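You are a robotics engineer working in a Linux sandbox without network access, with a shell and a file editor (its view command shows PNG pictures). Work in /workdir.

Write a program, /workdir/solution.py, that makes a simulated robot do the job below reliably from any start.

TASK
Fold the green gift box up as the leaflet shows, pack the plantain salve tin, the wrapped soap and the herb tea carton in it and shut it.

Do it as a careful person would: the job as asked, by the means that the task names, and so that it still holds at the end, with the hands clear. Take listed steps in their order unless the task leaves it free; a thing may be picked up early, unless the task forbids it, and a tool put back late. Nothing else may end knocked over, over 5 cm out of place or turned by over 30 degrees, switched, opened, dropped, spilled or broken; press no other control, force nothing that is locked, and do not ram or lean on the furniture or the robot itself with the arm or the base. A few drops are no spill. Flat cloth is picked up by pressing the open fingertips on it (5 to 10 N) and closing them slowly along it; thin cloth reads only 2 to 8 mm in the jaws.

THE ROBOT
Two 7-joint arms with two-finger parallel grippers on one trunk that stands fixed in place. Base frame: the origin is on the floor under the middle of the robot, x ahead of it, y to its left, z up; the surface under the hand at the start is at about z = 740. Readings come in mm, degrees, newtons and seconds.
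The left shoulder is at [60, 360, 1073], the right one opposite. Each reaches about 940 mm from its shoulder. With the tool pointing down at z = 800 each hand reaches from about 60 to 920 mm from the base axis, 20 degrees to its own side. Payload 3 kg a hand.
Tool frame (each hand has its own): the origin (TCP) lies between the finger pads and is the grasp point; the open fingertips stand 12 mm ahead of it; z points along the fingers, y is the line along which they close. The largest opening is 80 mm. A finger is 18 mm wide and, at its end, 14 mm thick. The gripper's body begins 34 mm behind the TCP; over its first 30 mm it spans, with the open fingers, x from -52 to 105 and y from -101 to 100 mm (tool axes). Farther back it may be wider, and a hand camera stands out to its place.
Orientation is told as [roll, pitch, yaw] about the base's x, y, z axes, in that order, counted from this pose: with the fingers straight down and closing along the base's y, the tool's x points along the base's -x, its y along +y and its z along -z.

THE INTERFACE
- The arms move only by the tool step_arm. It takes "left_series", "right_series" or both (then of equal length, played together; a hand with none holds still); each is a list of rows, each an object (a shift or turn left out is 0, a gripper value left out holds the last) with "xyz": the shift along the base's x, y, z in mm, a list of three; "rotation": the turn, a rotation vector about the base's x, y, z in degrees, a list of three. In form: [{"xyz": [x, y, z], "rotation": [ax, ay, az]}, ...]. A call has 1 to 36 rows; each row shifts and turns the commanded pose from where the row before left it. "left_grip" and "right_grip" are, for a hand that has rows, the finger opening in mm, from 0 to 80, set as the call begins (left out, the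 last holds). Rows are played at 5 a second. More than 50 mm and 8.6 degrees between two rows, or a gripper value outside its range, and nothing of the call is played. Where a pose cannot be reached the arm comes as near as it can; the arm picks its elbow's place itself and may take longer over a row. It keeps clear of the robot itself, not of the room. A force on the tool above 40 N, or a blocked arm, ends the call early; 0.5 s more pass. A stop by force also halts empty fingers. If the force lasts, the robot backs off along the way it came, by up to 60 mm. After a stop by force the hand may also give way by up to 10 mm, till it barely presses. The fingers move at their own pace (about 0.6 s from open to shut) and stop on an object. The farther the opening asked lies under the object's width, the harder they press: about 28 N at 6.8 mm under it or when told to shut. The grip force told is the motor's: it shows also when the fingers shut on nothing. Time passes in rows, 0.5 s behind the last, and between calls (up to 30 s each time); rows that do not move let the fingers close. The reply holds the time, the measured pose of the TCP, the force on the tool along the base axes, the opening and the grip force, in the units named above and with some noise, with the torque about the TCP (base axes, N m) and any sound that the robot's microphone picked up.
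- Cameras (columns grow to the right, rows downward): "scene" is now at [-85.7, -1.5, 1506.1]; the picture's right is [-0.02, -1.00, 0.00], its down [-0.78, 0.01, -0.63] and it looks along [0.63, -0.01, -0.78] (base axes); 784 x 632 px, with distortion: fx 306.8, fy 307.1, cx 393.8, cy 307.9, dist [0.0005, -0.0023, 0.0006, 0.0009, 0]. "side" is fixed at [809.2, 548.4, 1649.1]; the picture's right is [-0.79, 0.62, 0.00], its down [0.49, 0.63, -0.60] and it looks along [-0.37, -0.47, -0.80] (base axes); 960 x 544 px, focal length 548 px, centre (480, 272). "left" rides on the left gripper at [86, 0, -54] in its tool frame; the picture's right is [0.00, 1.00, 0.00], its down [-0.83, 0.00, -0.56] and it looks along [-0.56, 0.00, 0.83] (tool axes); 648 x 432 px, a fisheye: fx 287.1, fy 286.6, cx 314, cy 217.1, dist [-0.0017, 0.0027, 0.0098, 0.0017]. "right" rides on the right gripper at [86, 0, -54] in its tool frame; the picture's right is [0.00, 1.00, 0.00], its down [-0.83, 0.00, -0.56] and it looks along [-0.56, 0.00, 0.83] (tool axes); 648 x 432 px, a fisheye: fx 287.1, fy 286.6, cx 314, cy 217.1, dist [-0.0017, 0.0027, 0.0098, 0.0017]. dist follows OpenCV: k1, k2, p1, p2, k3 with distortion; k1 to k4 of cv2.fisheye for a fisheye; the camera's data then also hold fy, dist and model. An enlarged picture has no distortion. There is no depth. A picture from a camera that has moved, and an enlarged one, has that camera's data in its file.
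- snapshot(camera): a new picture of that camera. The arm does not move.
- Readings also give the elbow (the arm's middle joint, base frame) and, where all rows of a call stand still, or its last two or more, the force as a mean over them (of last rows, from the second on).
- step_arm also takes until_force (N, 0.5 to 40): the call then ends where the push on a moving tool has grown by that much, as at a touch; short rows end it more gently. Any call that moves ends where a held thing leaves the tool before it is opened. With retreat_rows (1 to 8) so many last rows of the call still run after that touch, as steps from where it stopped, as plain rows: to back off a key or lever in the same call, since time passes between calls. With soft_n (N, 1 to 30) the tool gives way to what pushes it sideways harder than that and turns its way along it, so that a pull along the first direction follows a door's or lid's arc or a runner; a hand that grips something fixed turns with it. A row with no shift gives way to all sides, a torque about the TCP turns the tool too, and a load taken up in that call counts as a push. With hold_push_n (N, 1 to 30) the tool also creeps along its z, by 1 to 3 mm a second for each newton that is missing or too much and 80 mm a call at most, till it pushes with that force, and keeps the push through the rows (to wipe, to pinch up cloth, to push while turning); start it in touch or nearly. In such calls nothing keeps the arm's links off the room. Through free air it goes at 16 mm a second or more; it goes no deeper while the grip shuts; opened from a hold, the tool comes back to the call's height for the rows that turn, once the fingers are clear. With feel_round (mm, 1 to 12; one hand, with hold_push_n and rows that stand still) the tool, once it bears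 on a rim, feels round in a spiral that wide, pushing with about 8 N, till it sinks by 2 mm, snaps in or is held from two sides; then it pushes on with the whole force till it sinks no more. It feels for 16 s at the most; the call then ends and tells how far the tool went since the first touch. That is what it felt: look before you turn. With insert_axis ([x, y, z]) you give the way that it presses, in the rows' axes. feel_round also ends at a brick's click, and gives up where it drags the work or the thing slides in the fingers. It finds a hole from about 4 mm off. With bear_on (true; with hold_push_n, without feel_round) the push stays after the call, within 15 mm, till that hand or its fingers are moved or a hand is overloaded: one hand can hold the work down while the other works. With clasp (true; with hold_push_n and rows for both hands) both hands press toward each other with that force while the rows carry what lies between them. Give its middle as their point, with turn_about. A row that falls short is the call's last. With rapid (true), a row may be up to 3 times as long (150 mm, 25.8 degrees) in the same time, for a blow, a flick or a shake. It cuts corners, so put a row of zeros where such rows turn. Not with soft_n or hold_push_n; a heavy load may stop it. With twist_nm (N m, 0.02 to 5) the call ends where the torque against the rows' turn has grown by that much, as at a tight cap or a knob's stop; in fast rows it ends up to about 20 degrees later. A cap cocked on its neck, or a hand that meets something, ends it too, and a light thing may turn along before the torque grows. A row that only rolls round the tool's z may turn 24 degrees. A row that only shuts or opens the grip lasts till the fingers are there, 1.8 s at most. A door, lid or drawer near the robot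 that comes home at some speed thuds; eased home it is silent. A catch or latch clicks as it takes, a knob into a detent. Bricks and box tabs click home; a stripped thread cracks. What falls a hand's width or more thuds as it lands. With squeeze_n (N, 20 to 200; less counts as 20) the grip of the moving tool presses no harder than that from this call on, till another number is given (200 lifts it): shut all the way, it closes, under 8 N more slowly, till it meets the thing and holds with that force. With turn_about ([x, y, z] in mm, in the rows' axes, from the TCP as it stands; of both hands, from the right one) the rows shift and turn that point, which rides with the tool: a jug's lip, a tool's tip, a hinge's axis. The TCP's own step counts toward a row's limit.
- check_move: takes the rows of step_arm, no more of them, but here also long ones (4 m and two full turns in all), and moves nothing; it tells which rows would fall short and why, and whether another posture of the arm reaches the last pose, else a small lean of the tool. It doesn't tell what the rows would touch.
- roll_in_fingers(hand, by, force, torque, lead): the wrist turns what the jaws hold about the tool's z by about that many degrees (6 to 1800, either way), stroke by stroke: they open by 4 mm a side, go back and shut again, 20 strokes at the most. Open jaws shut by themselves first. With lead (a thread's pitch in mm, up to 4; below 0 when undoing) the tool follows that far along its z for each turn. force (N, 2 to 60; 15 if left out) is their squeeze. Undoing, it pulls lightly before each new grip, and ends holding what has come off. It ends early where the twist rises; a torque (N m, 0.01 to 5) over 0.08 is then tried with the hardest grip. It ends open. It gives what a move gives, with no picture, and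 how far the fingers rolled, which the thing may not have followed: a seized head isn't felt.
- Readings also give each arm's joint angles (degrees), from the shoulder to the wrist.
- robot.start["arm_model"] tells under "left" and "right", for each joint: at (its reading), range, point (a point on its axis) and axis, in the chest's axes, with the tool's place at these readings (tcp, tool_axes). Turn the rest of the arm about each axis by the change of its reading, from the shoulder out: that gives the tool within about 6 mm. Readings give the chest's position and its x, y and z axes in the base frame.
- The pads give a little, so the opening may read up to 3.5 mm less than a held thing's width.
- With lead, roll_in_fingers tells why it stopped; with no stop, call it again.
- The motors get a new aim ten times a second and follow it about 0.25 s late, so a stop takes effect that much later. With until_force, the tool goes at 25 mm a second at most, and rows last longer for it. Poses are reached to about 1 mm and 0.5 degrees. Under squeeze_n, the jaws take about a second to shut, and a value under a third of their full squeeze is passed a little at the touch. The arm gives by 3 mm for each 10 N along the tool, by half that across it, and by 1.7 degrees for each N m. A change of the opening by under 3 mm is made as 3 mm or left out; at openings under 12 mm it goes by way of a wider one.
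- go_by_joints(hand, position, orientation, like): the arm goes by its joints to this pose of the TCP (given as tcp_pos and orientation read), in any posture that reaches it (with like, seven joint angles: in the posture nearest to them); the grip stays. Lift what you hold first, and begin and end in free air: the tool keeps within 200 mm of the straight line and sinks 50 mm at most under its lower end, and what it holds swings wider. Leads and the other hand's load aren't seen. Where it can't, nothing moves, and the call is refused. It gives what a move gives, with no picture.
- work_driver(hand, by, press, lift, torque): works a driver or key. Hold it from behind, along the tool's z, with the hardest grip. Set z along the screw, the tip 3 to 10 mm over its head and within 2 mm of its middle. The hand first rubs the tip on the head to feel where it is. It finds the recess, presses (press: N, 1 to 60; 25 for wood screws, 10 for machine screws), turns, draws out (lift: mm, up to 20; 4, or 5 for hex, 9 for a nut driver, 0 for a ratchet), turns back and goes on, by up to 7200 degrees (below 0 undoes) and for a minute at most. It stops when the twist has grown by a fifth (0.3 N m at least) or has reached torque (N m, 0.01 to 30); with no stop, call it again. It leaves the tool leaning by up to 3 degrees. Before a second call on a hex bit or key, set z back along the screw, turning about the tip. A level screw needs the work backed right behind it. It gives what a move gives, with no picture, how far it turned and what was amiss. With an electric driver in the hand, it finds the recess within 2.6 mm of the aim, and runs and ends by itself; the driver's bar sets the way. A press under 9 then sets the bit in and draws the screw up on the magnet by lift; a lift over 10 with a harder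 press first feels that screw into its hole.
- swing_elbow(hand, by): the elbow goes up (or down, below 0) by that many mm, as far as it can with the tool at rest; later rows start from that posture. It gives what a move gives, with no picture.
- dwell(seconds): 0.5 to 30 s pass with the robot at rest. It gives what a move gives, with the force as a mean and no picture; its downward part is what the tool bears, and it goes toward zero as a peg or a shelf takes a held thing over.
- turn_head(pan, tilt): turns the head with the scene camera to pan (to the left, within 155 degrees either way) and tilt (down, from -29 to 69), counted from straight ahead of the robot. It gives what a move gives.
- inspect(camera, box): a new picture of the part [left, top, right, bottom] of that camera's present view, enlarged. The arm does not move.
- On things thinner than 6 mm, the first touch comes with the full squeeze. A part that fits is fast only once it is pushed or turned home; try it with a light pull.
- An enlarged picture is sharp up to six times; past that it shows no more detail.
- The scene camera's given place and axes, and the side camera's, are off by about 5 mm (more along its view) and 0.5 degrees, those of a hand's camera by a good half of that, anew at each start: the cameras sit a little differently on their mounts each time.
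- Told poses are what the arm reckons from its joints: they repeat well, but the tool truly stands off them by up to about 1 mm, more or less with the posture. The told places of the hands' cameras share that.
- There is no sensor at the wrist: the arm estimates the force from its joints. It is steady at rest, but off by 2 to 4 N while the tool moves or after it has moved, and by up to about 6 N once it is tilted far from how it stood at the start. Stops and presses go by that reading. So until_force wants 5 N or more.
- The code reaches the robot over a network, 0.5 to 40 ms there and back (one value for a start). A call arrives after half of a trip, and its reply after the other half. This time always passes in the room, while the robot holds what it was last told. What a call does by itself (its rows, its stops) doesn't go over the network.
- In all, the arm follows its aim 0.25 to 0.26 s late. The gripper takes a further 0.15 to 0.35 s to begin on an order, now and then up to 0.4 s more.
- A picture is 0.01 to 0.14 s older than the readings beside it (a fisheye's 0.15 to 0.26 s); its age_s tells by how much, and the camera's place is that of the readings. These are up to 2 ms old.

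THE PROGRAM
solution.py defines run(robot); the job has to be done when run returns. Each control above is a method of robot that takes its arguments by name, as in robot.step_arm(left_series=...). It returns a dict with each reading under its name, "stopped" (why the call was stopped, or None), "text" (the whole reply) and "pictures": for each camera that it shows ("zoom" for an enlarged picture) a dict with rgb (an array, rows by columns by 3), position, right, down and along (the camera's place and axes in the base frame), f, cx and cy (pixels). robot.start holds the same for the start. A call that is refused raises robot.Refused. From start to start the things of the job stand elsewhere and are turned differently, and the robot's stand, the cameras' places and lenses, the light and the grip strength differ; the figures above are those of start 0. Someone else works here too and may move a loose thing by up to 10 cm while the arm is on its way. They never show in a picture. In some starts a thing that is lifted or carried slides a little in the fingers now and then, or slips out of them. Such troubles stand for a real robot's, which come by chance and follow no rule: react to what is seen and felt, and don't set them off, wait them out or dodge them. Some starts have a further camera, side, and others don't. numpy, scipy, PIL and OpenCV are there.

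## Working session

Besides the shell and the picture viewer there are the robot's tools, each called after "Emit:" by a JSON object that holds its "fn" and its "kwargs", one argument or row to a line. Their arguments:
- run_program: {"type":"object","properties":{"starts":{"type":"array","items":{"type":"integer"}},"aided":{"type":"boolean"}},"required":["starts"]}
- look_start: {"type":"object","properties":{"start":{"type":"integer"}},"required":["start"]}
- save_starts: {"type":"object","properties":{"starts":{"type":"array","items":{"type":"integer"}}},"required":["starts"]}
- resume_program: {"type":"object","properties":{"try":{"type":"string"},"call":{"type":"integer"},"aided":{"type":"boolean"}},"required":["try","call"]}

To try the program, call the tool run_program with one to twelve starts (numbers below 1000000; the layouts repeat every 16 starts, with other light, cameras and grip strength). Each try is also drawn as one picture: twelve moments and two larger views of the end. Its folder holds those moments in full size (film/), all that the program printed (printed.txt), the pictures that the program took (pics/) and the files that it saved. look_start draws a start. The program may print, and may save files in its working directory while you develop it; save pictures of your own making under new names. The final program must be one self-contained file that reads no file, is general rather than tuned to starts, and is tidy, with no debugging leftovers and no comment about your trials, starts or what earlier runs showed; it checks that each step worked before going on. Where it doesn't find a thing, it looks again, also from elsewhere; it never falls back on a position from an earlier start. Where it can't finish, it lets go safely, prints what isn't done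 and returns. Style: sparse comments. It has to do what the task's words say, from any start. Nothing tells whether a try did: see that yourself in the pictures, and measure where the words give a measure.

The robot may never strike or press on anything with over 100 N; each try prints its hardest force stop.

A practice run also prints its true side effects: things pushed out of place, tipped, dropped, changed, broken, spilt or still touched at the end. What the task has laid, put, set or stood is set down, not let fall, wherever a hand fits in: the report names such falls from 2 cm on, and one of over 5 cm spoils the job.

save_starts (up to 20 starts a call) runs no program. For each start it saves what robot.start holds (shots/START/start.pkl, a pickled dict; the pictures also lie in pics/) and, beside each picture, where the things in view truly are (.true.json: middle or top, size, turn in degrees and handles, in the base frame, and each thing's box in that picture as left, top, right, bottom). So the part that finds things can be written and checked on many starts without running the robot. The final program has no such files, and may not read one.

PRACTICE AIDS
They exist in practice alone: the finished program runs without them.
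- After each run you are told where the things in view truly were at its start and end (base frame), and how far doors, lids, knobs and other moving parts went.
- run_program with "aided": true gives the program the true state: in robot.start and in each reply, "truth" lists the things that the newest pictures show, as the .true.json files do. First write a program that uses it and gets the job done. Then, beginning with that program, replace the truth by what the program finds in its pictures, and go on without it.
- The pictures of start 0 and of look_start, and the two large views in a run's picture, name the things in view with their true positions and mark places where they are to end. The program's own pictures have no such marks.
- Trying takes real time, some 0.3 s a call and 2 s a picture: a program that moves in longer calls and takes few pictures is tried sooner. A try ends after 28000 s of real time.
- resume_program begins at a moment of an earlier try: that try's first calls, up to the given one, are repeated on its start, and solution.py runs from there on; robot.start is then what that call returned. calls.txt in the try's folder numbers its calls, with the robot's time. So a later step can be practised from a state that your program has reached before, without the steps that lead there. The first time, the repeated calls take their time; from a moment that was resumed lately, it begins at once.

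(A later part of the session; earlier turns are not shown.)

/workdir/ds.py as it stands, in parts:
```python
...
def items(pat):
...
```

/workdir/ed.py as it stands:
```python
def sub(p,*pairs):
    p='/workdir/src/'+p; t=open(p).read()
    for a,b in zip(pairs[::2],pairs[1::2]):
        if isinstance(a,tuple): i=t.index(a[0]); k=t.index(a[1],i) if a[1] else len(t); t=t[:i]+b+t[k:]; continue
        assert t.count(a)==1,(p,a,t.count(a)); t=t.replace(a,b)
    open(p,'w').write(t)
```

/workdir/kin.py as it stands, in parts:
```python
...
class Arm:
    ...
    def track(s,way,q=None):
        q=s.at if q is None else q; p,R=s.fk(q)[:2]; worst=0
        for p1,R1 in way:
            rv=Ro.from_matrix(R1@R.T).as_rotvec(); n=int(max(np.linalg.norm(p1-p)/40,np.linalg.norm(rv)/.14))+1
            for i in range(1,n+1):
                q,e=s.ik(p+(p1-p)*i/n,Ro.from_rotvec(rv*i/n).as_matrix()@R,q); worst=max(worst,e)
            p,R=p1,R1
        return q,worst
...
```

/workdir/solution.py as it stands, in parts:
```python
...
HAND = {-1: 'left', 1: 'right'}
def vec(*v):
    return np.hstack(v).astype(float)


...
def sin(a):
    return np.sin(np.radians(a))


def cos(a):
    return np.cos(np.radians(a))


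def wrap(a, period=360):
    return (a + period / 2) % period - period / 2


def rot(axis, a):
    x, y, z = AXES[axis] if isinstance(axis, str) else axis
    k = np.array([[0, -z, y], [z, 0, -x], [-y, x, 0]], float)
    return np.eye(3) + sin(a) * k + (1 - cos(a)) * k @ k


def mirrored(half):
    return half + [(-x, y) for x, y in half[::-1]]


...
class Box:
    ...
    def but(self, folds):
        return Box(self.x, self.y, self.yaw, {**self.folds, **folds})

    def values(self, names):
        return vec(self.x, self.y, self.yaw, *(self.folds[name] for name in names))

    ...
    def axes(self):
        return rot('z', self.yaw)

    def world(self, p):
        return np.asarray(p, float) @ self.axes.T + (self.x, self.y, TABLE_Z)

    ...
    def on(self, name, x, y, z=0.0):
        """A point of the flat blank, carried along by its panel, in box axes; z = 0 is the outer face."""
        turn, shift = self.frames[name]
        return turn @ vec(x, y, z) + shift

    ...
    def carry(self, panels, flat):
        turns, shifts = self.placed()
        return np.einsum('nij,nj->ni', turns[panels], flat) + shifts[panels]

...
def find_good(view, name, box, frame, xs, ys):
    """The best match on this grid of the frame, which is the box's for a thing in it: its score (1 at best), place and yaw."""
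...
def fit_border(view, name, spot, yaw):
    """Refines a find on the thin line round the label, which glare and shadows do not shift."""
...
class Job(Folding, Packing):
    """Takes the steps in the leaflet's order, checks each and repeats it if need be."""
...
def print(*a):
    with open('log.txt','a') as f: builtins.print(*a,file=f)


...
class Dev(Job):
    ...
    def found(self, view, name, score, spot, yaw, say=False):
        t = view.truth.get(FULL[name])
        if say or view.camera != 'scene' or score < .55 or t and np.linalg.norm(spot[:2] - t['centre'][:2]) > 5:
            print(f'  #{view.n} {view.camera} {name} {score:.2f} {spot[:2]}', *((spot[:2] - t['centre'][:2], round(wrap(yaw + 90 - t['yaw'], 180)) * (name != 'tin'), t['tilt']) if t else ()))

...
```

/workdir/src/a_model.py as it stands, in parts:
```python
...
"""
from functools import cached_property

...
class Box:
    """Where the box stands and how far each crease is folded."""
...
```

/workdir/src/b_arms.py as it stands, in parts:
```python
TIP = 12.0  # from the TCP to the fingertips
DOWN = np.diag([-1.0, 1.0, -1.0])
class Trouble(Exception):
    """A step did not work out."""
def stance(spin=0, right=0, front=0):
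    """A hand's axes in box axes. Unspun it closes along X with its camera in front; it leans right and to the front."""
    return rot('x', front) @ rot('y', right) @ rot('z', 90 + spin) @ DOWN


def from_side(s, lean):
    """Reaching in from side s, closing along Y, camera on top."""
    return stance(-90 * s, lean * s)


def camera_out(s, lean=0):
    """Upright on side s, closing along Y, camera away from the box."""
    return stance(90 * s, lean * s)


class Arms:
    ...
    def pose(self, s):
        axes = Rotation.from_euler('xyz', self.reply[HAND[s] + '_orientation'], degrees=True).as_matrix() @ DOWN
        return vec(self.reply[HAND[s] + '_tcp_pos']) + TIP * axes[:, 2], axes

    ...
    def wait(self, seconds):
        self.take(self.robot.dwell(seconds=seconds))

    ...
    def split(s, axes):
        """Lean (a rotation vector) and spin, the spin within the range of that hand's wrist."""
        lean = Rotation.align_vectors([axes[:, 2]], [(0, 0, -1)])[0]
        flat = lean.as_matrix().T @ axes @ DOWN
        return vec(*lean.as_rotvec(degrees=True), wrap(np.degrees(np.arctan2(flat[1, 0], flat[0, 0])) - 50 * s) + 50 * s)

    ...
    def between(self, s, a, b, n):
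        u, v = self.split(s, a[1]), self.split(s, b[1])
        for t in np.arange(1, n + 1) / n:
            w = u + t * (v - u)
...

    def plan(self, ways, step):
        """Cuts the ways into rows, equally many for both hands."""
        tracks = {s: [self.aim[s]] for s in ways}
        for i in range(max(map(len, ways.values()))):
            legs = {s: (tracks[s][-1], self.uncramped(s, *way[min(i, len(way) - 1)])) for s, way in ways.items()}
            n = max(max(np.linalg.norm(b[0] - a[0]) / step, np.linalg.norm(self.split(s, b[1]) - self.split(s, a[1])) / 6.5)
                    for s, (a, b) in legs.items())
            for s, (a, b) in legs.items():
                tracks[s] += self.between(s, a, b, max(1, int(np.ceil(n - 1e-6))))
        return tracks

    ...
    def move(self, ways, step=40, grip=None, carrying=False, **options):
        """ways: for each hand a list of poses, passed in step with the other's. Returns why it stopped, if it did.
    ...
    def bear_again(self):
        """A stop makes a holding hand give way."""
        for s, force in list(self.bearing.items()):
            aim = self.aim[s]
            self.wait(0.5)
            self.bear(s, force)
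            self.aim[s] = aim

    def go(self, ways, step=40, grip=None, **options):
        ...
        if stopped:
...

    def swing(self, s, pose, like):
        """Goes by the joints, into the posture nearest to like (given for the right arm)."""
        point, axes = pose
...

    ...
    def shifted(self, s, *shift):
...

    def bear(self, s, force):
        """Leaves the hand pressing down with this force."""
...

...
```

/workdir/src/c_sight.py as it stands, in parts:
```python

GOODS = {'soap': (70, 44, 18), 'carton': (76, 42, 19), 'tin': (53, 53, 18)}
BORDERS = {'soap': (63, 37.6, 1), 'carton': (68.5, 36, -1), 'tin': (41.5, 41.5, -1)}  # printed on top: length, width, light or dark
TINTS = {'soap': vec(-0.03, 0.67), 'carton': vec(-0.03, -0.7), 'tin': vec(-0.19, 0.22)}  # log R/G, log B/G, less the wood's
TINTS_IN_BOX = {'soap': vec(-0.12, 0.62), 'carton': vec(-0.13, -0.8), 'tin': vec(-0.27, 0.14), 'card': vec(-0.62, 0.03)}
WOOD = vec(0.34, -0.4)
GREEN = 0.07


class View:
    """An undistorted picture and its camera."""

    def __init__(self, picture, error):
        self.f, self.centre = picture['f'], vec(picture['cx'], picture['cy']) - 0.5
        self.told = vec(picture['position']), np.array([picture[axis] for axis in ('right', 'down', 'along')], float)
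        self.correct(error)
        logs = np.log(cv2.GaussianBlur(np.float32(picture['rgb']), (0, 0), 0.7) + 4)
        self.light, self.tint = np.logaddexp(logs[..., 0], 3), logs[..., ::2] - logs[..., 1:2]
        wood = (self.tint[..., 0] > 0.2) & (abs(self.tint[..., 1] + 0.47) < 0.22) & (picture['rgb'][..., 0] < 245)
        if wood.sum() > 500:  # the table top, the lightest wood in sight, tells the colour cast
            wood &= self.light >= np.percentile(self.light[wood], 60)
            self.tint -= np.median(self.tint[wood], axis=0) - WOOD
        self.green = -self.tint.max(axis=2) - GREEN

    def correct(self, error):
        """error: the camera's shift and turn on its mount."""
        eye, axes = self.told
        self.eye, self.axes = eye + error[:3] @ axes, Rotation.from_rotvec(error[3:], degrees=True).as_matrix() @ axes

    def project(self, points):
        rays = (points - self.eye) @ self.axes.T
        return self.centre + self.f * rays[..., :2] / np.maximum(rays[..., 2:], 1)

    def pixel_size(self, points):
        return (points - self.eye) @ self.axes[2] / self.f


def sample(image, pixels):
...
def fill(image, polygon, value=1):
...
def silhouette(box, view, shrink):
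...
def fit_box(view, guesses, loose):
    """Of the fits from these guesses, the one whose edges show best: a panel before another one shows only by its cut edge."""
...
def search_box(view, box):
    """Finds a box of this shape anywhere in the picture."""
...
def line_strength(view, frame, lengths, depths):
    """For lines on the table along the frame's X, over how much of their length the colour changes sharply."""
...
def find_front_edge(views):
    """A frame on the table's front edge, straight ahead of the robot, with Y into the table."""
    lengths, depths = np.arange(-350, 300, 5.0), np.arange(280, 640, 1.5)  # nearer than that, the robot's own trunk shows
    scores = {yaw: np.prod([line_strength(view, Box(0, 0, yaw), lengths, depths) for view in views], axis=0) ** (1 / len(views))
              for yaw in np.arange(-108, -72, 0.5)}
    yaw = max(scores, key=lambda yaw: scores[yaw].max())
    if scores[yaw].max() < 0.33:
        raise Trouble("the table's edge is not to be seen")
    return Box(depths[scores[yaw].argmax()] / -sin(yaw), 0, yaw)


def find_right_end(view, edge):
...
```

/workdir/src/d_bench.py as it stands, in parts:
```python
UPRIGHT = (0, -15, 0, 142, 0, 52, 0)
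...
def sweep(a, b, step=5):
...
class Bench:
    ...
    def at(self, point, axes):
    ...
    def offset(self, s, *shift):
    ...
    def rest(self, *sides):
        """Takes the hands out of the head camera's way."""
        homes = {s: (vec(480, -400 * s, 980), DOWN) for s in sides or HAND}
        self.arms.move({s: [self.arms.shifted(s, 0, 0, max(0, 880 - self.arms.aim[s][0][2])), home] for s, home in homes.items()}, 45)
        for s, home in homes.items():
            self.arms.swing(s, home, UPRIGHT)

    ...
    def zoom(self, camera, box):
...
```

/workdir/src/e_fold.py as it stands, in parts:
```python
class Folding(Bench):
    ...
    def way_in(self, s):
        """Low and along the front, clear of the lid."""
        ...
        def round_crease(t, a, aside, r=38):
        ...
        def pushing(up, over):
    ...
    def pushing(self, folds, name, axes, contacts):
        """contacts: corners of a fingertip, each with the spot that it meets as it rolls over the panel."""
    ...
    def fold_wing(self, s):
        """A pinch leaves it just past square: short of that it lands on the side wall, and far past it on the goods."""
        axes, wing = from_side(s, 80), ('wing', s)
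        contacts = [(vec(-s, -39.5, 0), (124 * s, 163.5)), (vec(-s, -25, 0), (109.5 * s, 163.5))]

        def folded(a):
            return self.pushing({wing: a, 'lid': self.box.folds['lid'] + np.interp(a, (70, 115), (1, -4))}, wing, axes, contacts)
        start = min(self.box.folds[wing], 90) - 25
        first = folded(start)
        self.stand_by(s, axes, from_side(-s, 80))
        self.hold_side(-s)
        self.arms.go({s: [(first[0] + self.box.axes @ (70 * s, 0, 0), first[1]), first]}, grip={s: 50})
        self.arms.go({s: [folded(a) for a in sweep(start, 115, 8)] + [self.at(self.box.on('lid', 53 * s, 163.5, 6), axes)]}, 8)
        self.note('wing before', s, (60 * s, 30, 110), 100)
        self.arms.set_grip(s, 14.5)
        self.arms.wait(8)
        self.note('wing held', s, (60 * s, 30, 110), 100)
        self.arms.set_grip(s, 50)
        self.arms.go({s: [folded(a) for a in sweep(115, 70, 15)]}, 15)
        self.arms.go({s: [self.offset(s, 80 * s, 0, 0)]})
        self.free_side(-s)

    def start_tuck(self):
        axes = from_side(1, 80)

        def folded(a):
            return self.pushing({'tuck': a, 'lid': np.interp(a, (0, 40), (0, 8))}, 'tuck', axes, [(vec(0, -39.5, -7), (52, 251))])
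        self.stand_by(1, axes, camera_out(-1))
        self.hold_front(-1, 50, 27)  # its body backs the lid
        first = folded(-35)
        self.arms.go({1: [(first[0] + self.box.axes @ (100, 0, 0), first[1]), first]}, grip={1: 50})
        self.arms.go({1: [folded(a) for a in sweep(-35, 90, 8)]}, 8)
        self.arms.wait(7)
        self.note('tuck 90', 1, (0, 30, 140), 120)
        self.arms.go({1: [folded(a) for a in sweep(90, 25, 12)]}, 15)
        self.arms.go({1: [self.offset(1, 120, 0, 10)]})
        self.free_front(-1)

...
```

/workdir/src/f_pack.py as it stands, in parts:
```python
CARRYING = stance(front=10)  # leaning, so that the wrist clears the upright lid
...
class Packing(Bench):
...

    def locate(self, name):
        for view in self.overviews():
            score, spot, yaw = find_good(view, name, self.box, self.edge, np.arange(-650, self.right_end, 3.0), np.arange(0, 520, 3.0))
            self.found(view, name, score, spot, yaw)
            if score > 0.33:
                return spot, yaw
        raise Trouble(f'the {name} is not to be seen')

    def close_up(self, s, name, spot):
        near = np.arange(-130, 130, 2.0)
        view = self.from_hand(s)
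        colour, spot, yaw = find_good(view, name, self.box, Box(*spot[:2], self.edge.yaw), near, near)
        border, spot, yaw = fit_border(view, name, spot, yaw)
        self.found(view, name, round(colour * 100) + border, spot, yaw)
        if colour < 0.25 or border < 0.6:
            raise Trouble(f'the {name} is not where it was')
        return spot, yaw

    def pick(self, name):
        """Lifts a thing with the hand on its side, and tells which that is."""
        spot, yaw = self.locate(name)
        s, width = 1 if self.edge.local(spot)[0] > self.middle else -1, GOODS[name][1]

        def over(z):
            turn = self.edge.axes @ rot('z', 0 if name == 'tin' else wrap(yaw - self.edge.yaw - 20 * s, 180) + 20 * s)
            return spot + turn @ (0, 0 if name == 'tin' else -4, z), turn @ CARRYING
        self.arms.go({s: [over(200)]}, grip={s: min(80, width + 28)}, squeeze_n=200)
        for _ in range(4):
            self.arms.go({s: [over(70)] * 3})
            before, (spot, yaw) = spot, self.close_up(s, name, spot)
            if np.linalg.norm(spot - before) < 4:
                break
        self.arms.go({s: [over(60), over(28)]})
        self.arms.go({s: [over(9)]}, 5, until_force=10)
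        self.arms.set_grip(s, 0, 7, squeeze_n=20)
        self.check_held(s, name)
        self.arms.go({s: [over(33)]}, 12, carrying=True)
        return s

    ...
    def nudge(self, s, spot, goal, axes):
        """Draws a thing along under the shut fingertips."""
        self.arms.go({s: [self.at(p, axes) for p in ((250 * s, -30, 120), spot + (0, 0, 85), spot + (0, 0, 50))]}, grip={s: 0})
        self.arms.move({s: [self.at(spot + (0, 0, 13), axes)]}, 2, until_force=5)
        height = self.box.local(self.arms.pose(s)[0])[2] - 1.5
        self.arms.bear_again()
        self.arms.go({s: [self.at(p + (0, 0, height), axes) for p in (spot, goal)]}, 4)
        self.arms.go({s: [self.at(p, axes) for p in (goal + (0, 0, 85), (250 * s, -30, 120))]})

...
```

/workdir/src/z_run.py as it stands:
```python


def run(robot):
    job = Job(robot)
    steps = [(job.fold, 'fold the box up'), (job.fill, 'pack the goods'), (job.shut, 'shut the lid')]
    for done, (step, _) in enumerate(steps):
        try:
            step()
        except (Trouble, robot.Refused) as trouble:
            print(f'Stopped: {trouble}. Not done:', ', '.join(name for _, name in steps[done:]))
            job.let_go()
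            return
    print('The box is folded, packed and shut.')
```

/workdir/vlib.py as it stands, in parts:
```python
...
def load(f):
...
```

View /workdir/runs/085_start50/film.png

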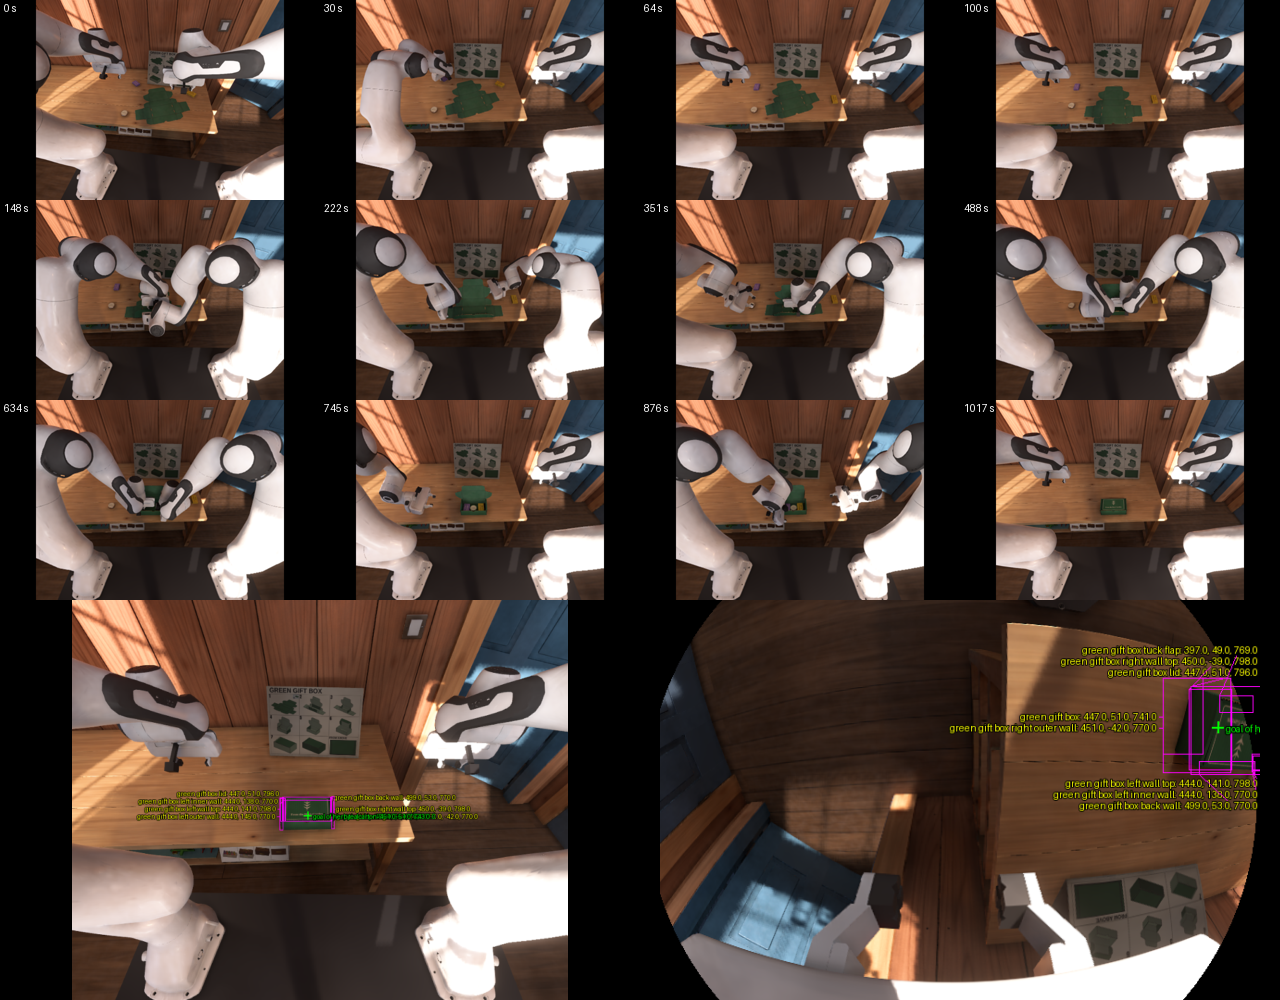

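```bash
cd /workdir && python3 - <<'E'
from ed import sub
sub('b_arms.py',"            self.wait(0.5)\n            self.bear(s, force)","            self.wait(0.5)\n            self.aim[s] = self.pose(s)\n            self.bear(s, force)")
sub('a_model.py',"from functools import","from contextlib import suppress\nfrom functools import")
sub('d_bench.py',"            self.arms.swing(s, home, UPRIGHT)","            with suppress(self.robot.Refused):\n                self.arms.swing(s, home, UPRIGHT)")
sub('f_pack.py',("        colour, spot, yaw = find_good(view, name, self.box, Box(*spot","\n    def pick"),
'''        colour, *rough = find_good(view, name, self.box, Box(*spot[:2], self.edge.yaw), near, near)
        border, *fine = fit_border(view, name, *rough)
        self.found(view, name, round(colour * 100) + border, *fine)
        if colour > 0.25 and border > 0.63:
            return fine
        if colour > 0.45:
            return rough
        raise Trouble(f'the {name} is not where it was')
''')
E
cat > final.sh <<'E'
#!/bin/bash
cd /workdir; cat src/[a-x]_*.py src/z_run.py | grep -v -E '^\s*self\.(note|rod|seen|found)\(' > solution.py; python3 -m py_compile solution.py
E
chmod +x final.sh; ./final.sh; wc solution.py; awk 'length>120' solution.py | wc -l;  awk 'length>130' solution.py | wc -l; python3 -m pyflakes solution.py; python3 -m pycodestyle --version; python3 -m black --version
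```

```text
 1308  7983 64317 solution.py
44
14
python3.13: No module named pyflakes
python3.13: No module named pycodestyle
python3.13: No module named black
```

```bash
cd /workdir && for f in src/[a-x]_*.py; do grep -v -E '^\s*self\.(note|rod|seen|found)\(' $f | awk -v f=$f 'length>120{print f": "length": "$0}' | cut -c5-; done
```

```text
b_arms.py: 121:         return vec(*lean.as_rotvec(degrees=True), wrap(np.degrees(np.arctan2(flat[1, 0], flat[0, 0])) - 50 * s) + 50 * s)
b_arms.py: 121:             yield a[0] + t * (b[0] - a[0]), Rotation.from_rotvec(w[:3], degrees=True).as_matrix() @ rot('z', w[3]) @ DOWN
b_arms.py: 124:             n = max(max(np.linalg.norm(b[0] - a[0]) / step, np.linalg.norm(self.split(s, b[1]) - self.split(s, a[1])) / 6.5)
b_arms.py: 121:             reached = np.argmin(sum(np.linalg.norm([p - self.aim[s][0] for p, _ in part[s][:-1]], axis=1) for s in ways))
b_arms.py: 122:             hand=HAND[s], position=(point - TIP * axes[:, 2]).tolist(), like=(vec(like) * (s, 1, s, 1, s, 1, s)).tolist(),
c_sight.py: 132: BORDERS = {'soap': (63, 37.6, 1), 'carton': (68.5, 36, -1), 'tin': (41.5, 41.5, -1)}  # printed on top: length, width, light or dark
c_sight.py: 124: TINTS = {'soap': vec(-0.03, 0.67), 'carton': vec(-0.03, -0.7), 'tin': vec(-0.19, 0.22)}  # log R/G, log B/G, less the wood's
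c_sight.py: 123:         return ((self.view.project(box.carry(self.panel, self.flat)) - self.pixels) * self.normals).sum(axis=1) * self.size
c_sight.py: 131:     return np.float32((view.green[:rows * shrink, :columns * shrink] > 0).reshape(rows, shrink, columns, shrink).mean(axis=(1, 3)))
c_sight.py: 121:         fit = least_squares(lambda v: np.r_[edges.gaps(box.with_values(v, loose)), 0.1 * (v - start)], box.values(loose),
c_sight.py: 127:     """Of the fits from these guesses, the one whose edges show best: a panel before another one shows only by its cut edge."""
c_sight.py: 128:             _, score, _, corner = cv2.minMaxLoc(cv2.matchTemplate(padded, np.float32(silhouette(trial, view, 4)), cv2.TM_CCORR))
c_sight.py: 130:     colour = np.where(sample(view.green, pixels)[..., None] > 0, np.nan, sample(np.dstack([view.light, 1.5 * view.tint]), pixels))
c_sight.py: 122:     lengths, depths = np.arange(-350, 300, 5.0), np.arange(280, 640, 1.5)  # nearer than that, the robot's own trunk shows
c_sight.py: 128:     scores = {yaw: np.prod([line_strength(view, Box(0, 0, yaw), lengths, depths) for view in views], axis=0) ** (1 / len(views))
c_sight.py: 127:     """The best match on this grid of the frame, which is the box's for a thing in it: its score (1 at best), place and yaw."""
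c_sight.py: 137:         opening = fill(np.zeros(like.shape, np.uint8), view.project(box.world([(x, y, 58) for x, y in mirrored([(84, -48), (84, 50)])])))
c_sight.py: 123:             inside = fill(np.zeros((2 * half + 1,) * 2, np.uint8), cv2.convexHull(np.float32(corners))[:, 0] / step + half)
c_sight.py: 128:     lines = np.tanh(8 * cv2.morphologyEx(shade * light, cv2.MORPH_TOPHAT, cv2.getStructuringElement(cv2.MORPH_ELLIPSE, (9, 9))))
d_bench.py: 124:         self.arms.go({s: [self.at(p, axes) for p in (*(via or [rest + (0, 0, 80)]), rest + (0, 0, 11))]}, grip={s: opening})
d_bench.py: 134:         self.arms.move({s: [self.arms.shifted(s, 0, 0, max(0, 880 - self.arms.aim[s][0][2])), home] for s, home in homes.items()}, 45)
d_bench.py: 122:         return View(self.robot.inspect(camera=camera, box=[int(v) for v in box])['pictures']['zoom'], self.errors[camera])
d_bench.py: 121:         """Measures where the box stands and how far the loose creases are folded; guesses are folds that it may have."""
d_bench.py: 132:         shapes = [self.box.but({'lid': lid, 'tuck': max(55, lid), ('wing', -1): 90, ('wing', 1): 90}) for lid in range(90, -10, -2)]
e_fold.py: 131:             return {s: [(self.edge.world(centre + rot('z', a) @ (105 * s, 0, z)), self.edge.axes @ rot('z', a) @ camera_out(s, -4))
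e_fold.py: 133:         self.arms.go({-1: [self.at((-180, 40, 160), stance(-180, 0, -25))], 1: [self.at((28, -124, 30), axes)]}, grip={-1: 80, 1: 0})
e_fold.py: 128:         self.arms.go({s: [self.way_in(s), *(self.at(over + p, axes) for p in ((0, -35, 4), 0, (0, 0, -25)))]}, 30, grip={s: 80})
e_fold.py: 130:         self.arms.go({s: [self.offset(s, 0, -29, 8), self.offset(s, 0, -29, up), self.offset(s, 0, -64, up + 4), self.way_in(s)]})
e_fold.py: 138:             return self.at((s * (94.5 + r * cos(a) + 1.5 * sin(a)), t * (55.5 - r * sin(a) + aside), low + lean - 47), from_side(s, lean))
e_fold.py: 144:         self.arms.go({s: [self.at((160 * s, -60, low + 3), axes), round_crease(-1, a1, 14.5, 64), round_crease(-1, a1, 14.5)]}, 20, grip={s: 0})
e_fold.py: 134:             x, _, z = state.on(inner, 190 * s, 0) if over else state.on(inner, 211 * s, 0) - (0, 0, np.interp(up, (45, 88), (11, 14)))
e_fold.py: 126:         way = [pushing(a, 0) for a in sweep(self.box.folds['outer', s] - 10, 88)] + [pushing(91, a) for a in sweep(6, 125, 6)]
e_fold.py: 129:             return self.pushing({wing: a, 'lid': self.box.folds['lid'] + np.interp(a, (70, 115), (1, -4))}, wing, axes, contacts)
e_fold.py: 127:         self.arms.go({s: [folded(a) for a in sweep(start, 115, 8)] + [self.at(self.box.on('lid', 53 * s, 163.5, 6), axes)]}, 8)
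e_fold.py: 130:             return self.pushing({'tuck': a, 'lid': np.interp(a, (0, 40), (0, 8))}, 'tuck', axes, [(vec(0, -39.5, -7), (52, 251))])
e_fold.py: 131:             return self.pushing({'lid': lid + np.interp(a, (tuck, tuck + 15), (0, 2)), 'tuck': a}, 'tuck', camera_out(1), contacts)
e_fold.py: 128:             return self.pushing({'lid': a}, 'lid', rot('x', lean) @ camera_out(1), [(rot('x', lean) @ (0, gap / 2, 0), (0, y))])
f_pack.py: 136:                 self.arms.go({s: [(self.edge.world((self.middle + 330 * s, depth, 240)), self.edge.axes @ stance())] * 3}, grip={s: 80})
f_pack.py: 135:             score, spot, yaw = find_good(view, name, self.box, self.edge, np.arange(-650, self.right_end, 3.0), np.arange(0, 520, 3.0))
f_pack.py: 121:         goal, axes = self.edge.world(min(free, key=lambda p: np.linalg.norm(p - spots[name]))), self.edge.axes @ CARRYING
f_pack.py: 124:         x, width, axes = 37 * side, GOODS[name][1], rot('y', -15 * side) @ CARRYING  # tipped, the palm clears the side wall
f_pack.py: 138:         self.arms.go({s: [self.at(p, CARRYING) for p in way] + [self.at(p, axes) for p in ((x, -5, 82), (x, -3, 35))]}, 30, carrying=True)
f_pack.py: 127:         self.arms.go({s: [self.at((x, -3, 50), axes), self.at((x, -5, 90), CARRYING), self.at((250 * s, -30, 120), CARRYING)]})
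f_pack.py: 127:         self.arms.go({s: [self.at(p, axes) for p in ((250 * s, -30, 120), spot + (0, 0, 85), spot + (0, 0, 50))]}, grip={s: 0})
```

```bash
cd /workdir && cp solution.py keep/before_tidy.py && python3 - <<'E'
from ed import sub
sub('b_arms.py',
"        return vec(*lean.as_rotvec(degrees=True), wrap(np.degrees(np.arctan2(flat[1, 0], flat[0, 0])) - 50 * s) + 50 * s)",
"        spin = np.degrees(np.arctan2(flat[1, 0], flat[0, 0]))\n        return vec(*lean.as_rotvec(degrees=True), wrap(spin - 50 * s) + 50 * s)",
"            yield a[0] + t * (b[0] - a[0]), Rotation.from_rotvec(w[:3], degrees=True).as_matrix() @ rot('z', w[3]) @ DOWN",
"            lean = Rotation.from_rotvec(w[:3], degrees=True).as_matrix()\n            yield a[0] + t * (b[0] - a[0]), lean @ rot('z', w[3]) @ DOWN",
"            n = max(max(np.linalg.norm(b[0] - a[0]) / step, np.linalg.norm(self.split(s, b[1]) - self.split(s, a[1])) / 6.5)\n                    for s, (a, b) in legs.items())\n",
"            shift = max(np.linalg.norm(b[0] - a[0]) for a, b in legs.values())\n            turn = max(np.linalg.norm(self.split(s, b[1]) - self.split(s, a[1])) for s, (a, b) in legs.items())\n            rows = int(np.ceil(max(1, shift / step, turn / 6.5) - 1e-6))\n",
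"self.between(s, a, b, max(1, int(np.ceil(n - 1e-6))))","self.between(s, a, b, rows)",
"            reached = np.argmin(sum(np.linalg.norm([p - self.aim[s][0] for p, _ in part[s][:-1]], axis=1) for s in ways))\n            tracks = self.plan({s: track[reached + 1:]",
"            away = sum(np.linalg.norm([p - self.aim[s][0] for p, _ in part[s][:-1]], axis=1) for s in ways)\n            tracks = self.plan({s: track[away.argmin() + 1:]",
"position=(point - TIP * axes[:, 2]).tolist(), like=(vec(like) * (s, 1, s, 1, s, 1, s)).tolist(),\n            orientation=Rotation.from_matrix(axes @ DOWN).as_euler('xyz', degrees=True).tolist())",
"position=(point - TIP * axes[:, 2]).tolist(),\n            orientation=Rotation.from_matrix(axes @ DOWN).as_euler('xyz', degrees=True).tolist(),\n            like=(vec(like) * (s, 1, s, 1, s, 1, s)).tolist())")
sub('c_sight.py',
("GOODS = {","\n\nclass View"),'''GOODS = {'soap': (70, 44, 18), 'carton': (76, 42, 19), 'tin': (53, 53, 18)}
BORDERS = {'soap': (63, 37.6, 1), 'carton': (68.5, 36, -1), 'tin': (41.5, 41.5, -1)}  # length, width, light or dark

# Tints are (log R/G, log B/G); those of the goods count from the wood's.
WOOD = vec(0.34, -0.4)
TINTS = {'soap': vec(-0.03, 0.67), 'carton': vec(-0.03, -0.7), 'tin': vec(-0.19, 0.22)}
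TINTS_IN_BOX = {'soap': vec(-0.12, 0.62), 'carton': vec(-0.13, -0.8), 'tin': vec(-0.27, 0.14), 'card': vec(-0.62, 0.03)}
GREEN = 0.07
''',
"        return ((self.view.project(box.carry(self.panel, self.flat)) - self.pixels) * self.normals).sum(axis=1) * self.size",
"        expected = self.view.project(box.carry(self.panel, self.flat))\n        return ((expected - self.pixels) * self.normals).sum(axis=1) * self.size",
"    return np.float32((view.green[:rows * shrink, :columns * shrink] > 0).reshape(rows, shrink, columns, shrink).mean(axis=(1, 3)))",
"    green = view.green[:rows * shrink, :columns * shrink] > 0\n    return np.float32(green.reshape(rows, shrink, columns, shrink).mean(axis=(1, 3)))",
"0.1 * (v - start)], box.values(loose),\n                            loss=","0.1 * (v - start)],\n                            box.values(loose), loss=",
'"""Of the fits from these guesses, the one whose edges show best: a panel before another one shows only by its cut edge."""','"""The fit whose edges show best: a panel in front of another one shows only by its cut edge."""',
"            _, score, _, corner = cv2.minMaxLoc(cv2.matchTemplate(padded, np.float32(silhouette(trial, view, 4)), cv2.TM_CCORR))",
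"            shape = np.float32(silhouette(trial, view, 4))\n            _, score, _, corner = cv2.minMaxLoc(cv2.matchTemplate(padded, shape, cv2.TM_CCORR))",
"    colour = np.where(sample(view.green, pixels)[..., None] > 0, np.nan, sample(np.dstack([view.light, 1.5 * view.tint]), pixels))",
"    colour = sample(np.dstack([view.light, 1.5 * view.tint]), pixels)\n    colour[sample(view.green, pixels) > 0] = np.nan",
"  # nearer than that, the robot's own trunk shows\n    scores = {yaw: np.prod([line_strength(view, Box(0, 0, yaw), lengths, depths) for view in views], axis=0) ** (1 / len(views))",
"  # beyond the robot's own trunk\n    scores = {yaw: np.prod([line_strength(view, Box(0, 0, yaw), lengths, depths) for view in views], axis=0)",
"scores[yaw].max() < 0.33:","scores[yaw].max() < 0.33 ** len(views):",
'"""The best match on this grid of the frame, which is the box\'s for a thing in it: its score (1 at best), place and yaw."""','"""Score, place and yaw of the best match on this grid of the frame, which is the box for a thing in it."""',
"        opening = fill(np.zeros(like.shape, np.uint8), view.project(box.world([(x, y, 58) for x, y in mirrored([(84, -48), (84, 50)])])))\n        like[opening == 0] = np.nan",
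"        rim = box.world([(x, y, 58) for x, y in mirrored([(84, -48), (84, 50)])])\n        like[fill(np.zeros(like.shape, np.uint8), view.project(rim)) == 0] = np.nan",
"            inside = fill(np.zeros((2 * half + 1,) * 2, np.uint8), cv2.convexHull(np.float32(corners))[:, 0] / step + half)",
"            hull = cv2.convexHull(np.float32(corners))[:, 0]\n            inside = fill(np.zeros((2 * half + 1,) * 2, np.uint8), hull / step + half)",
"    lines = np.tanh(8 * cv2.morphologyEx(shade * light, cv2.MORPH_TOPHAT, cv2.getStructuringElement(cv2.MORPH_ELLIPSE, (9, 9))))",
"    disc = cv2.getStructuringElement(cv2.MORPH_ELLIPSE, (9, 9))\n    lines = np.tanh(8 * cv2.morphologyEx(shade * light, cv2.MORPH_TOPHAT, disc))")
sub('d_bench.py',
"        self.arms.go({s: [self.at(p, axes) for p in (*(via or [rest + (0, 0, 80)]), rest + (0, 0, 11))]}, grip={s: opening})",
"        way = [*(via or [rest + (0, 0, 80)]), rest + (0, 0, 11)]\n        self.arms.go({s: [self.at(p, axes) for p in way]}, grip={s: opening})",
"        self.arms.move({s: [self.arms.shifted(s, 0, 0, max(0, 880 - self.arms.aim[s][0][2])), home] for s, home in homes.items()}, 45)",
"        raised = {s: self.arms.shifted(s, 0, 0, max(0, 880 - self.arms.aim[s][0][2])) for s in homes}\n        self.arms.move({s: [raised[s], home] for s, home in homes.items()}, 45)",
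"        return View(self.robot.inspect(camera=camera, box=[int(v) for v in box])['pictures']['zoom'], self.errors[camera])",
"        reply = self.robot.inspect(camera=camera, box=[int(v) for v in box])\n        return View(reply['pictures']['zoom'], self.errors[camera])",
"are folded; guesses are folds that it may have.","are folded; guesses are likely folds.",
"        shapes = [self.box.but({'lid': lid, 'tuck': max(55, lid), ('wing', -1): 90, ('wing', 1): 90}) for lid in range(90, -10, -2)]",
"        shapes = [self.box.but({'lid': lid, 'tuck': max(55, lid), ('wing', -1): 90, ('wing', 1): 90})\n                  for lid in range(90, -10, -2)]")
sub('e_fold.py',
"(105 * s, 0, z)), self.edge.axes @ rot('z', a) @ camera_out(s, -4))\n                        for centre, a, z in stops] for s in HAND}",
"(105 * s, 0, z)),\n                         self.edge.axes @ rot('z', a) @ camera_out(s, -4)) for centre, a, z in stops] for s in HAND}",
"1: [self.at((28, -124, 30), axes)]}, grip={-1: 80, 1: 0})","1: [self.at((28, -124, 30), axes)]},\n                     grip={-1: 80, 1: 0})",
"        self.arms.go({s: [self.way_in(s), *(self.at(over + p, axes) for p in ((0, -35, 4), 0, (0, 0, -25)))]}, 30, grip={s: 80})",
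"        way = [self.at(over + p, axes) for p in ((0, -35, 4), 0, (0, 0, -25))]\n        self.arms.go({s: [self.way_in(s), *way]}, 30, grip={s: 80})",
"        self.arms.go({s: [self.offset(s, 0, -29, 8), self.offset(s, 0, -29, up), self.offset(s, 0, -64, up + 4), self.way_in(s)]})",
"        way = [self.offset(s, 0, y, z) for y, z in ((-29, 8), (-29, up), (-64, up + 4))]\n        self.arms.go({s: [*way, self.way_in(s)]})",
"            return self.at((s * (94.5 + r * cos(a) + 1.5 * sin(a)), t * (55.5 - r * sin(a) + aside), low + lean - 47), from_side(s, lean))",
"            x, y = 94.5 + r * cos(a) + 1.5 * sin(a), 55.5 - r * sin(a) + aside\n            return self.at((s * x, t * y, low + lean - 47), from_side(s, lean))",
"round_crease(-1, a1, 14.5, 64), round_crease(-1, a1, 14.5)]}, 20, grip={s: 0})","round_crease(-1, a1, 14.5, 64),\n                          round_crease(-1, a1, 14.5)]}, 20, grip={s: 0})",
"            x, _, z = state.on(inner, 190 * s, 0) if over else state.on(inner, 211 * s, 0) - (0, 0, np.interp(up, (45, 88), (11, 14)))\n",
"            x, _, z = state.on(inner, (190 if over else 211) * s, 0)\n            z -= 0 if over else np.interp(up, (45, 88), (11, 14))\n",
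" - 10, 88)] + [pushing(91, a) for a in sweep(6, 125, 6)]"," - 10, 88)]\n        way += [pushing(91, a) for a in sweep(6, 125, 6)]",
"            return self.pushing({wing: a, 'lid': self.box.folds['lid'] + np.interp(a, (70, 115), (1, -4))}, wing, axes, contacts)",
"            lid = self.box.folds['lid'] + np.interp(a, (70, 115), (1, -4))\n            return self.pushing({wing: a, 'lid': lid}, wing, axes, contacts)",
"        first = folded(start)\n","        first, astride = folded(start), self.at(self.box.on('lid', 53 * s, 163.5, 6), axes)\n",
"115, 8)] + [self.at(self.box.on('lid', 53 * s, 163.5, 6), axes)]}, 8)","115, 8)] + [astride]}, 8)",
"    def start_tuck(self):\n        axes = from_side(1, 80)\n","    def start_tuck(self):\n        axes, contacts = from_side(1, 80), [(vec(0, -39.5, -7), (52, 251))]\n",
"'tuck', axes, [(vec(0, -39.5, -7), (52, 251))])","'tuck', axes, contacts)",
"            return self.pushing({'lid': lid + np.interp(a, (tuck, tuck + 15), (0, 2)), 'tuck': a}, 'tuck', camera_out(1), contacts)",
"            folds = {'lid': lid + np.interp(a, (tuck, tuck + 15), (0, 2)), 'tuck': a}\n            return self.pushing(folds, 'tuck', camera_out(1), contacts)",
"            return self.pushing({'lid': a}, 'lid', rot('x', lean) @ camera_out(1), [(rot('x', lean) @ (0, gap / 2, 0), (0, y))])",
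"            turn = rot('x', lean)\n            return self.pushing({'lid': a}, 'lid', turn @ camera_out(1), [(turn @ (0, gap / 2, 0), (0, y))])")
sub('f_pack.py',
"                self.arms.go({s: [(self.edge.world((self.middle + 330 * s, depth, 240)), self.edge.axes @ stance())] * 3}, grip={s: 80})",
"                lookout = self.edge.world((self.middle + 330 * s, depth, 240)), self.edge.axes @ stance()\n                self.arms.go({s: [lookout] * 3}, grip={s: 80})",
"    def locate(self, name):\n","    def locate(self, name):\n        xs, ys = np.arange(-650, self.right_end, 3.0), np.arange(0, 520, 3.0)\n",
"self.edge, np.arange(-650, self.right_end, 3.0), np.arange(0, 520, 3.0))","self.edge, xs, ys)",
"        goal, axes = self.edge.world(min(free, key=lambda p: np.linalg.norm(p - spots[name]))), self.edge.axes @ CARRYING\n        s = self.pick(name)",
"        goal = self.edge.world(min(free, key=lambda p: np.linalg.norm(p - spots[name])))\n        s, axes = self.pick(name), self.edge.axes @ CARRYING",
"        x, width, axes = 37 * side, GOODS[name][1], rot('y', -15 * side) @ CARRYING  #","        x, width = 37 * side, GOODS[name][1]\n        axes = rot('y', -15 * side) @ CARRYING  #",
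"(x, -3, 35))]}, 30, carrying=True)","(x, -3, 35))]},\n                     30, carrying=True)",
"self.at((x, -5, 90), CARRYING), self.at((250","self.at((x, -5, 90), CARRYING),\n                          self.at((250",
"        self.arms.go({s: [self.at(p, axes) for p in ((250 * s, -30, 120), spot + (0, 0, 85), spot + (0, 0, 50))]}, grip={s: 0})",
"        beside = vec(250 * s, -30, 120)\n        self.arms.go({s: [self.at(p, axes) for p in (beside, spot + (0, 0, 85), spot + (0, 0, 50))]}, grip={s: 0})",
"(goal + (0, 0, 85), (250 * s, -30, 120))","(goal + (0, 0, 85), beside)")
E
./final.sh; awk 'length>120' solution.py
cat > same.py <<'E'
"""compares two builds on a mock robot and on saved pictures"""
import sys,pickle,glob,numpy as np,importlib.util
from scipy.spatial.transform import Rotation as R
from vlib import load
def mod(p):
    s=importlib.util.spec_from_file_location('m',p); m=importlib.util.module_from_spec(s); s.loader.exec_module(m); return m
class Mock:
    class Refused(Exception): pass
    def __init__(r):
        r.log=[]; r.s={'text':'','stopped':None}
        for h,y in(('left',400),('right',-400)): r.s.update({h+'_tcp_pos':[480,y,992],h+'_orientation':[0,0,0],h+'_ft_force':[0,0,15],h+'_grip_width':3,h+'_finger_force':0})
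        r.start=r.s
    def step_arm(r,**k):
        for h in('left','right'):
            for row in k.get(h+'_series',[]):
                r.log+=row['xyz']+row['rotation']; r.s[h+'_tcp_pos']=np.add(r.s[h+'_tcp_pos'],row['xyz'])
                r.s[h+'_orientation']=(R.from_rotvec(row['rotation'],True)*R.from_euler('xyz',r.s[h+'_orientation'],True)).as_euler('xyz',True)
        r.log+=[v for v in k.values() if not isinstance(v,list)]; return r.s
    def dwell(r,seconds): r.log.append(seconds); return r.s
    def go_by_joints(r,hand,position,orientation,like):
        r.log+=position+orientation+like; r.s[hand+'_tcp_pos']=position; r.s[hand+'_orientation']=orientation; return r.s
def out(m):
    O={}
    for step,*a in [('slide_blank',),('fold_front',),('fold_back',),('start_tuck',),('shut_lid',),('let_go',),('straighten',),('pack','soap'),('pack','tin'),('set_aside','tin',dict(tin=np.array([-200,100,0.]),soap=np.array([-330,200,0.]),carton=np.array([300,100,0.]))),('nudge_inside',np.array([55,0,0.]),np.array([48,0,0.]))]+[(n,s) for n in('fold_ears','raise_side','roll_side','fold_wing') for s in(1,-1)]:
        r=Mock(); j=m.Job(r); j.box=m.Box(520,30,-85).but({'front':84,'back':30}); j.edge=m.Box(420,0,-92); j.middle=0; j.right_end=450
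        j.look=lambda *a:None; j.locate=j.close_up=lambda *a:(np.array([600,330,740.]),-70); j.check_held=lambda *a:None
        getattr(j,step)(*a); O[step,str(a)[:9]]=r.log
    d='runs/085_start50'; z=sorted(glob.glob(d+'/pics/*zoom.png')); L=[pickle.load(open(f,'rb')) for f in sorted(glob.glob(d+'/look*.pkl'))]; E=L[0]['errors']
    V=lambda n,c='scene':m.View(load(z[n]),E[c])
    e=m.find_front_edge([V(4,'left'),V(5,'right')]); O['edge']=[e.x,e.yaw,m.find_right_end(V(6),e)]
    O['search']=m.search_box(V(0),m.Box(600,0,-90)).values([])
    k=L[12]; O['fit']=m.fit_box(V(k['n']),[m.Box(*k['prior'])],k['loose']).values(k['loose'])
    B=m.Box(*L[0]['box']); g=m.find_good(V(8),'soap',B,e,np.arange(-650,400,3.),np.arange(0,520,3.)); O['good']=np.hstack(g); O['border']=np.hstack(m.fit_border(V(12,'left'),'soap',*g[1:]))
    k=L[-7]; B=m.Box(*k['box']); O['boxed']=np.hstack(m.find_good(V(k['n']),'carton',B,B,np.arange(-110,110,2.),np.arange(-80,80,2.)))
    return O
a,b=(out(mod(p)) for p in sys.argv[1:3])
for k in a: print(k,len(a[k]),'same' if len(a[k])==len(b[k]) and np.allclose(a[k],b[k],atol=1e-6) else 'DIFFERENT',end='; ')
E
python3 same.py keep/before_tidy.py solution.py
```

```text
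('slide_blank', '[]') 374 same; ('fold_front', '[]') 1033 same; ('fold_back', '[]') 1643 same; ('start_tuck', '[]') 749 same; ('shut_lid', '[]') 981 same; ('let_go', '[]') 220 same; ('straighten', '[]') 569 same; ('pack', "['soap']") 496 same; ('pack', "['tin']") 380 same; ('set_aside', "['tin', {") 279 same; ('nudge_inside', '[array([5') 622 same; ('fold_ears', '[1]') 857 same; ('fold_ears', '[-1]') 881 same; ('raise_side', '[1]') 737 same; ('raise_side', '[-1]') 749 same; ('roll_side', '[1]') 4510 same; ('roll_side', '[-1]') 4522 same; ('fold_wing', '[1]') 755 same; ('fold_wing', '[-1]') 755 same; edge 3 same; search 3 same; fit 11 same; good 5 same; border 5 same; boxed 5 same; 
```

```bash
cd /workdir && ./final.sh && cp solution.py keep/final_086.py && cp -r src keep/src_086 && grep -n -i -E "truth|open\(|pickle|note\(|start [0-9]|trial[s ]" solution.py | head
```

```text
462:                while (trial := cost(values + change)) < best:
489:        trial = Box(box.x, box.y, yaw, box.folds)
497:            trial = Box(trial.x + dx, trial.y + dy, yaw, box.folds)
```

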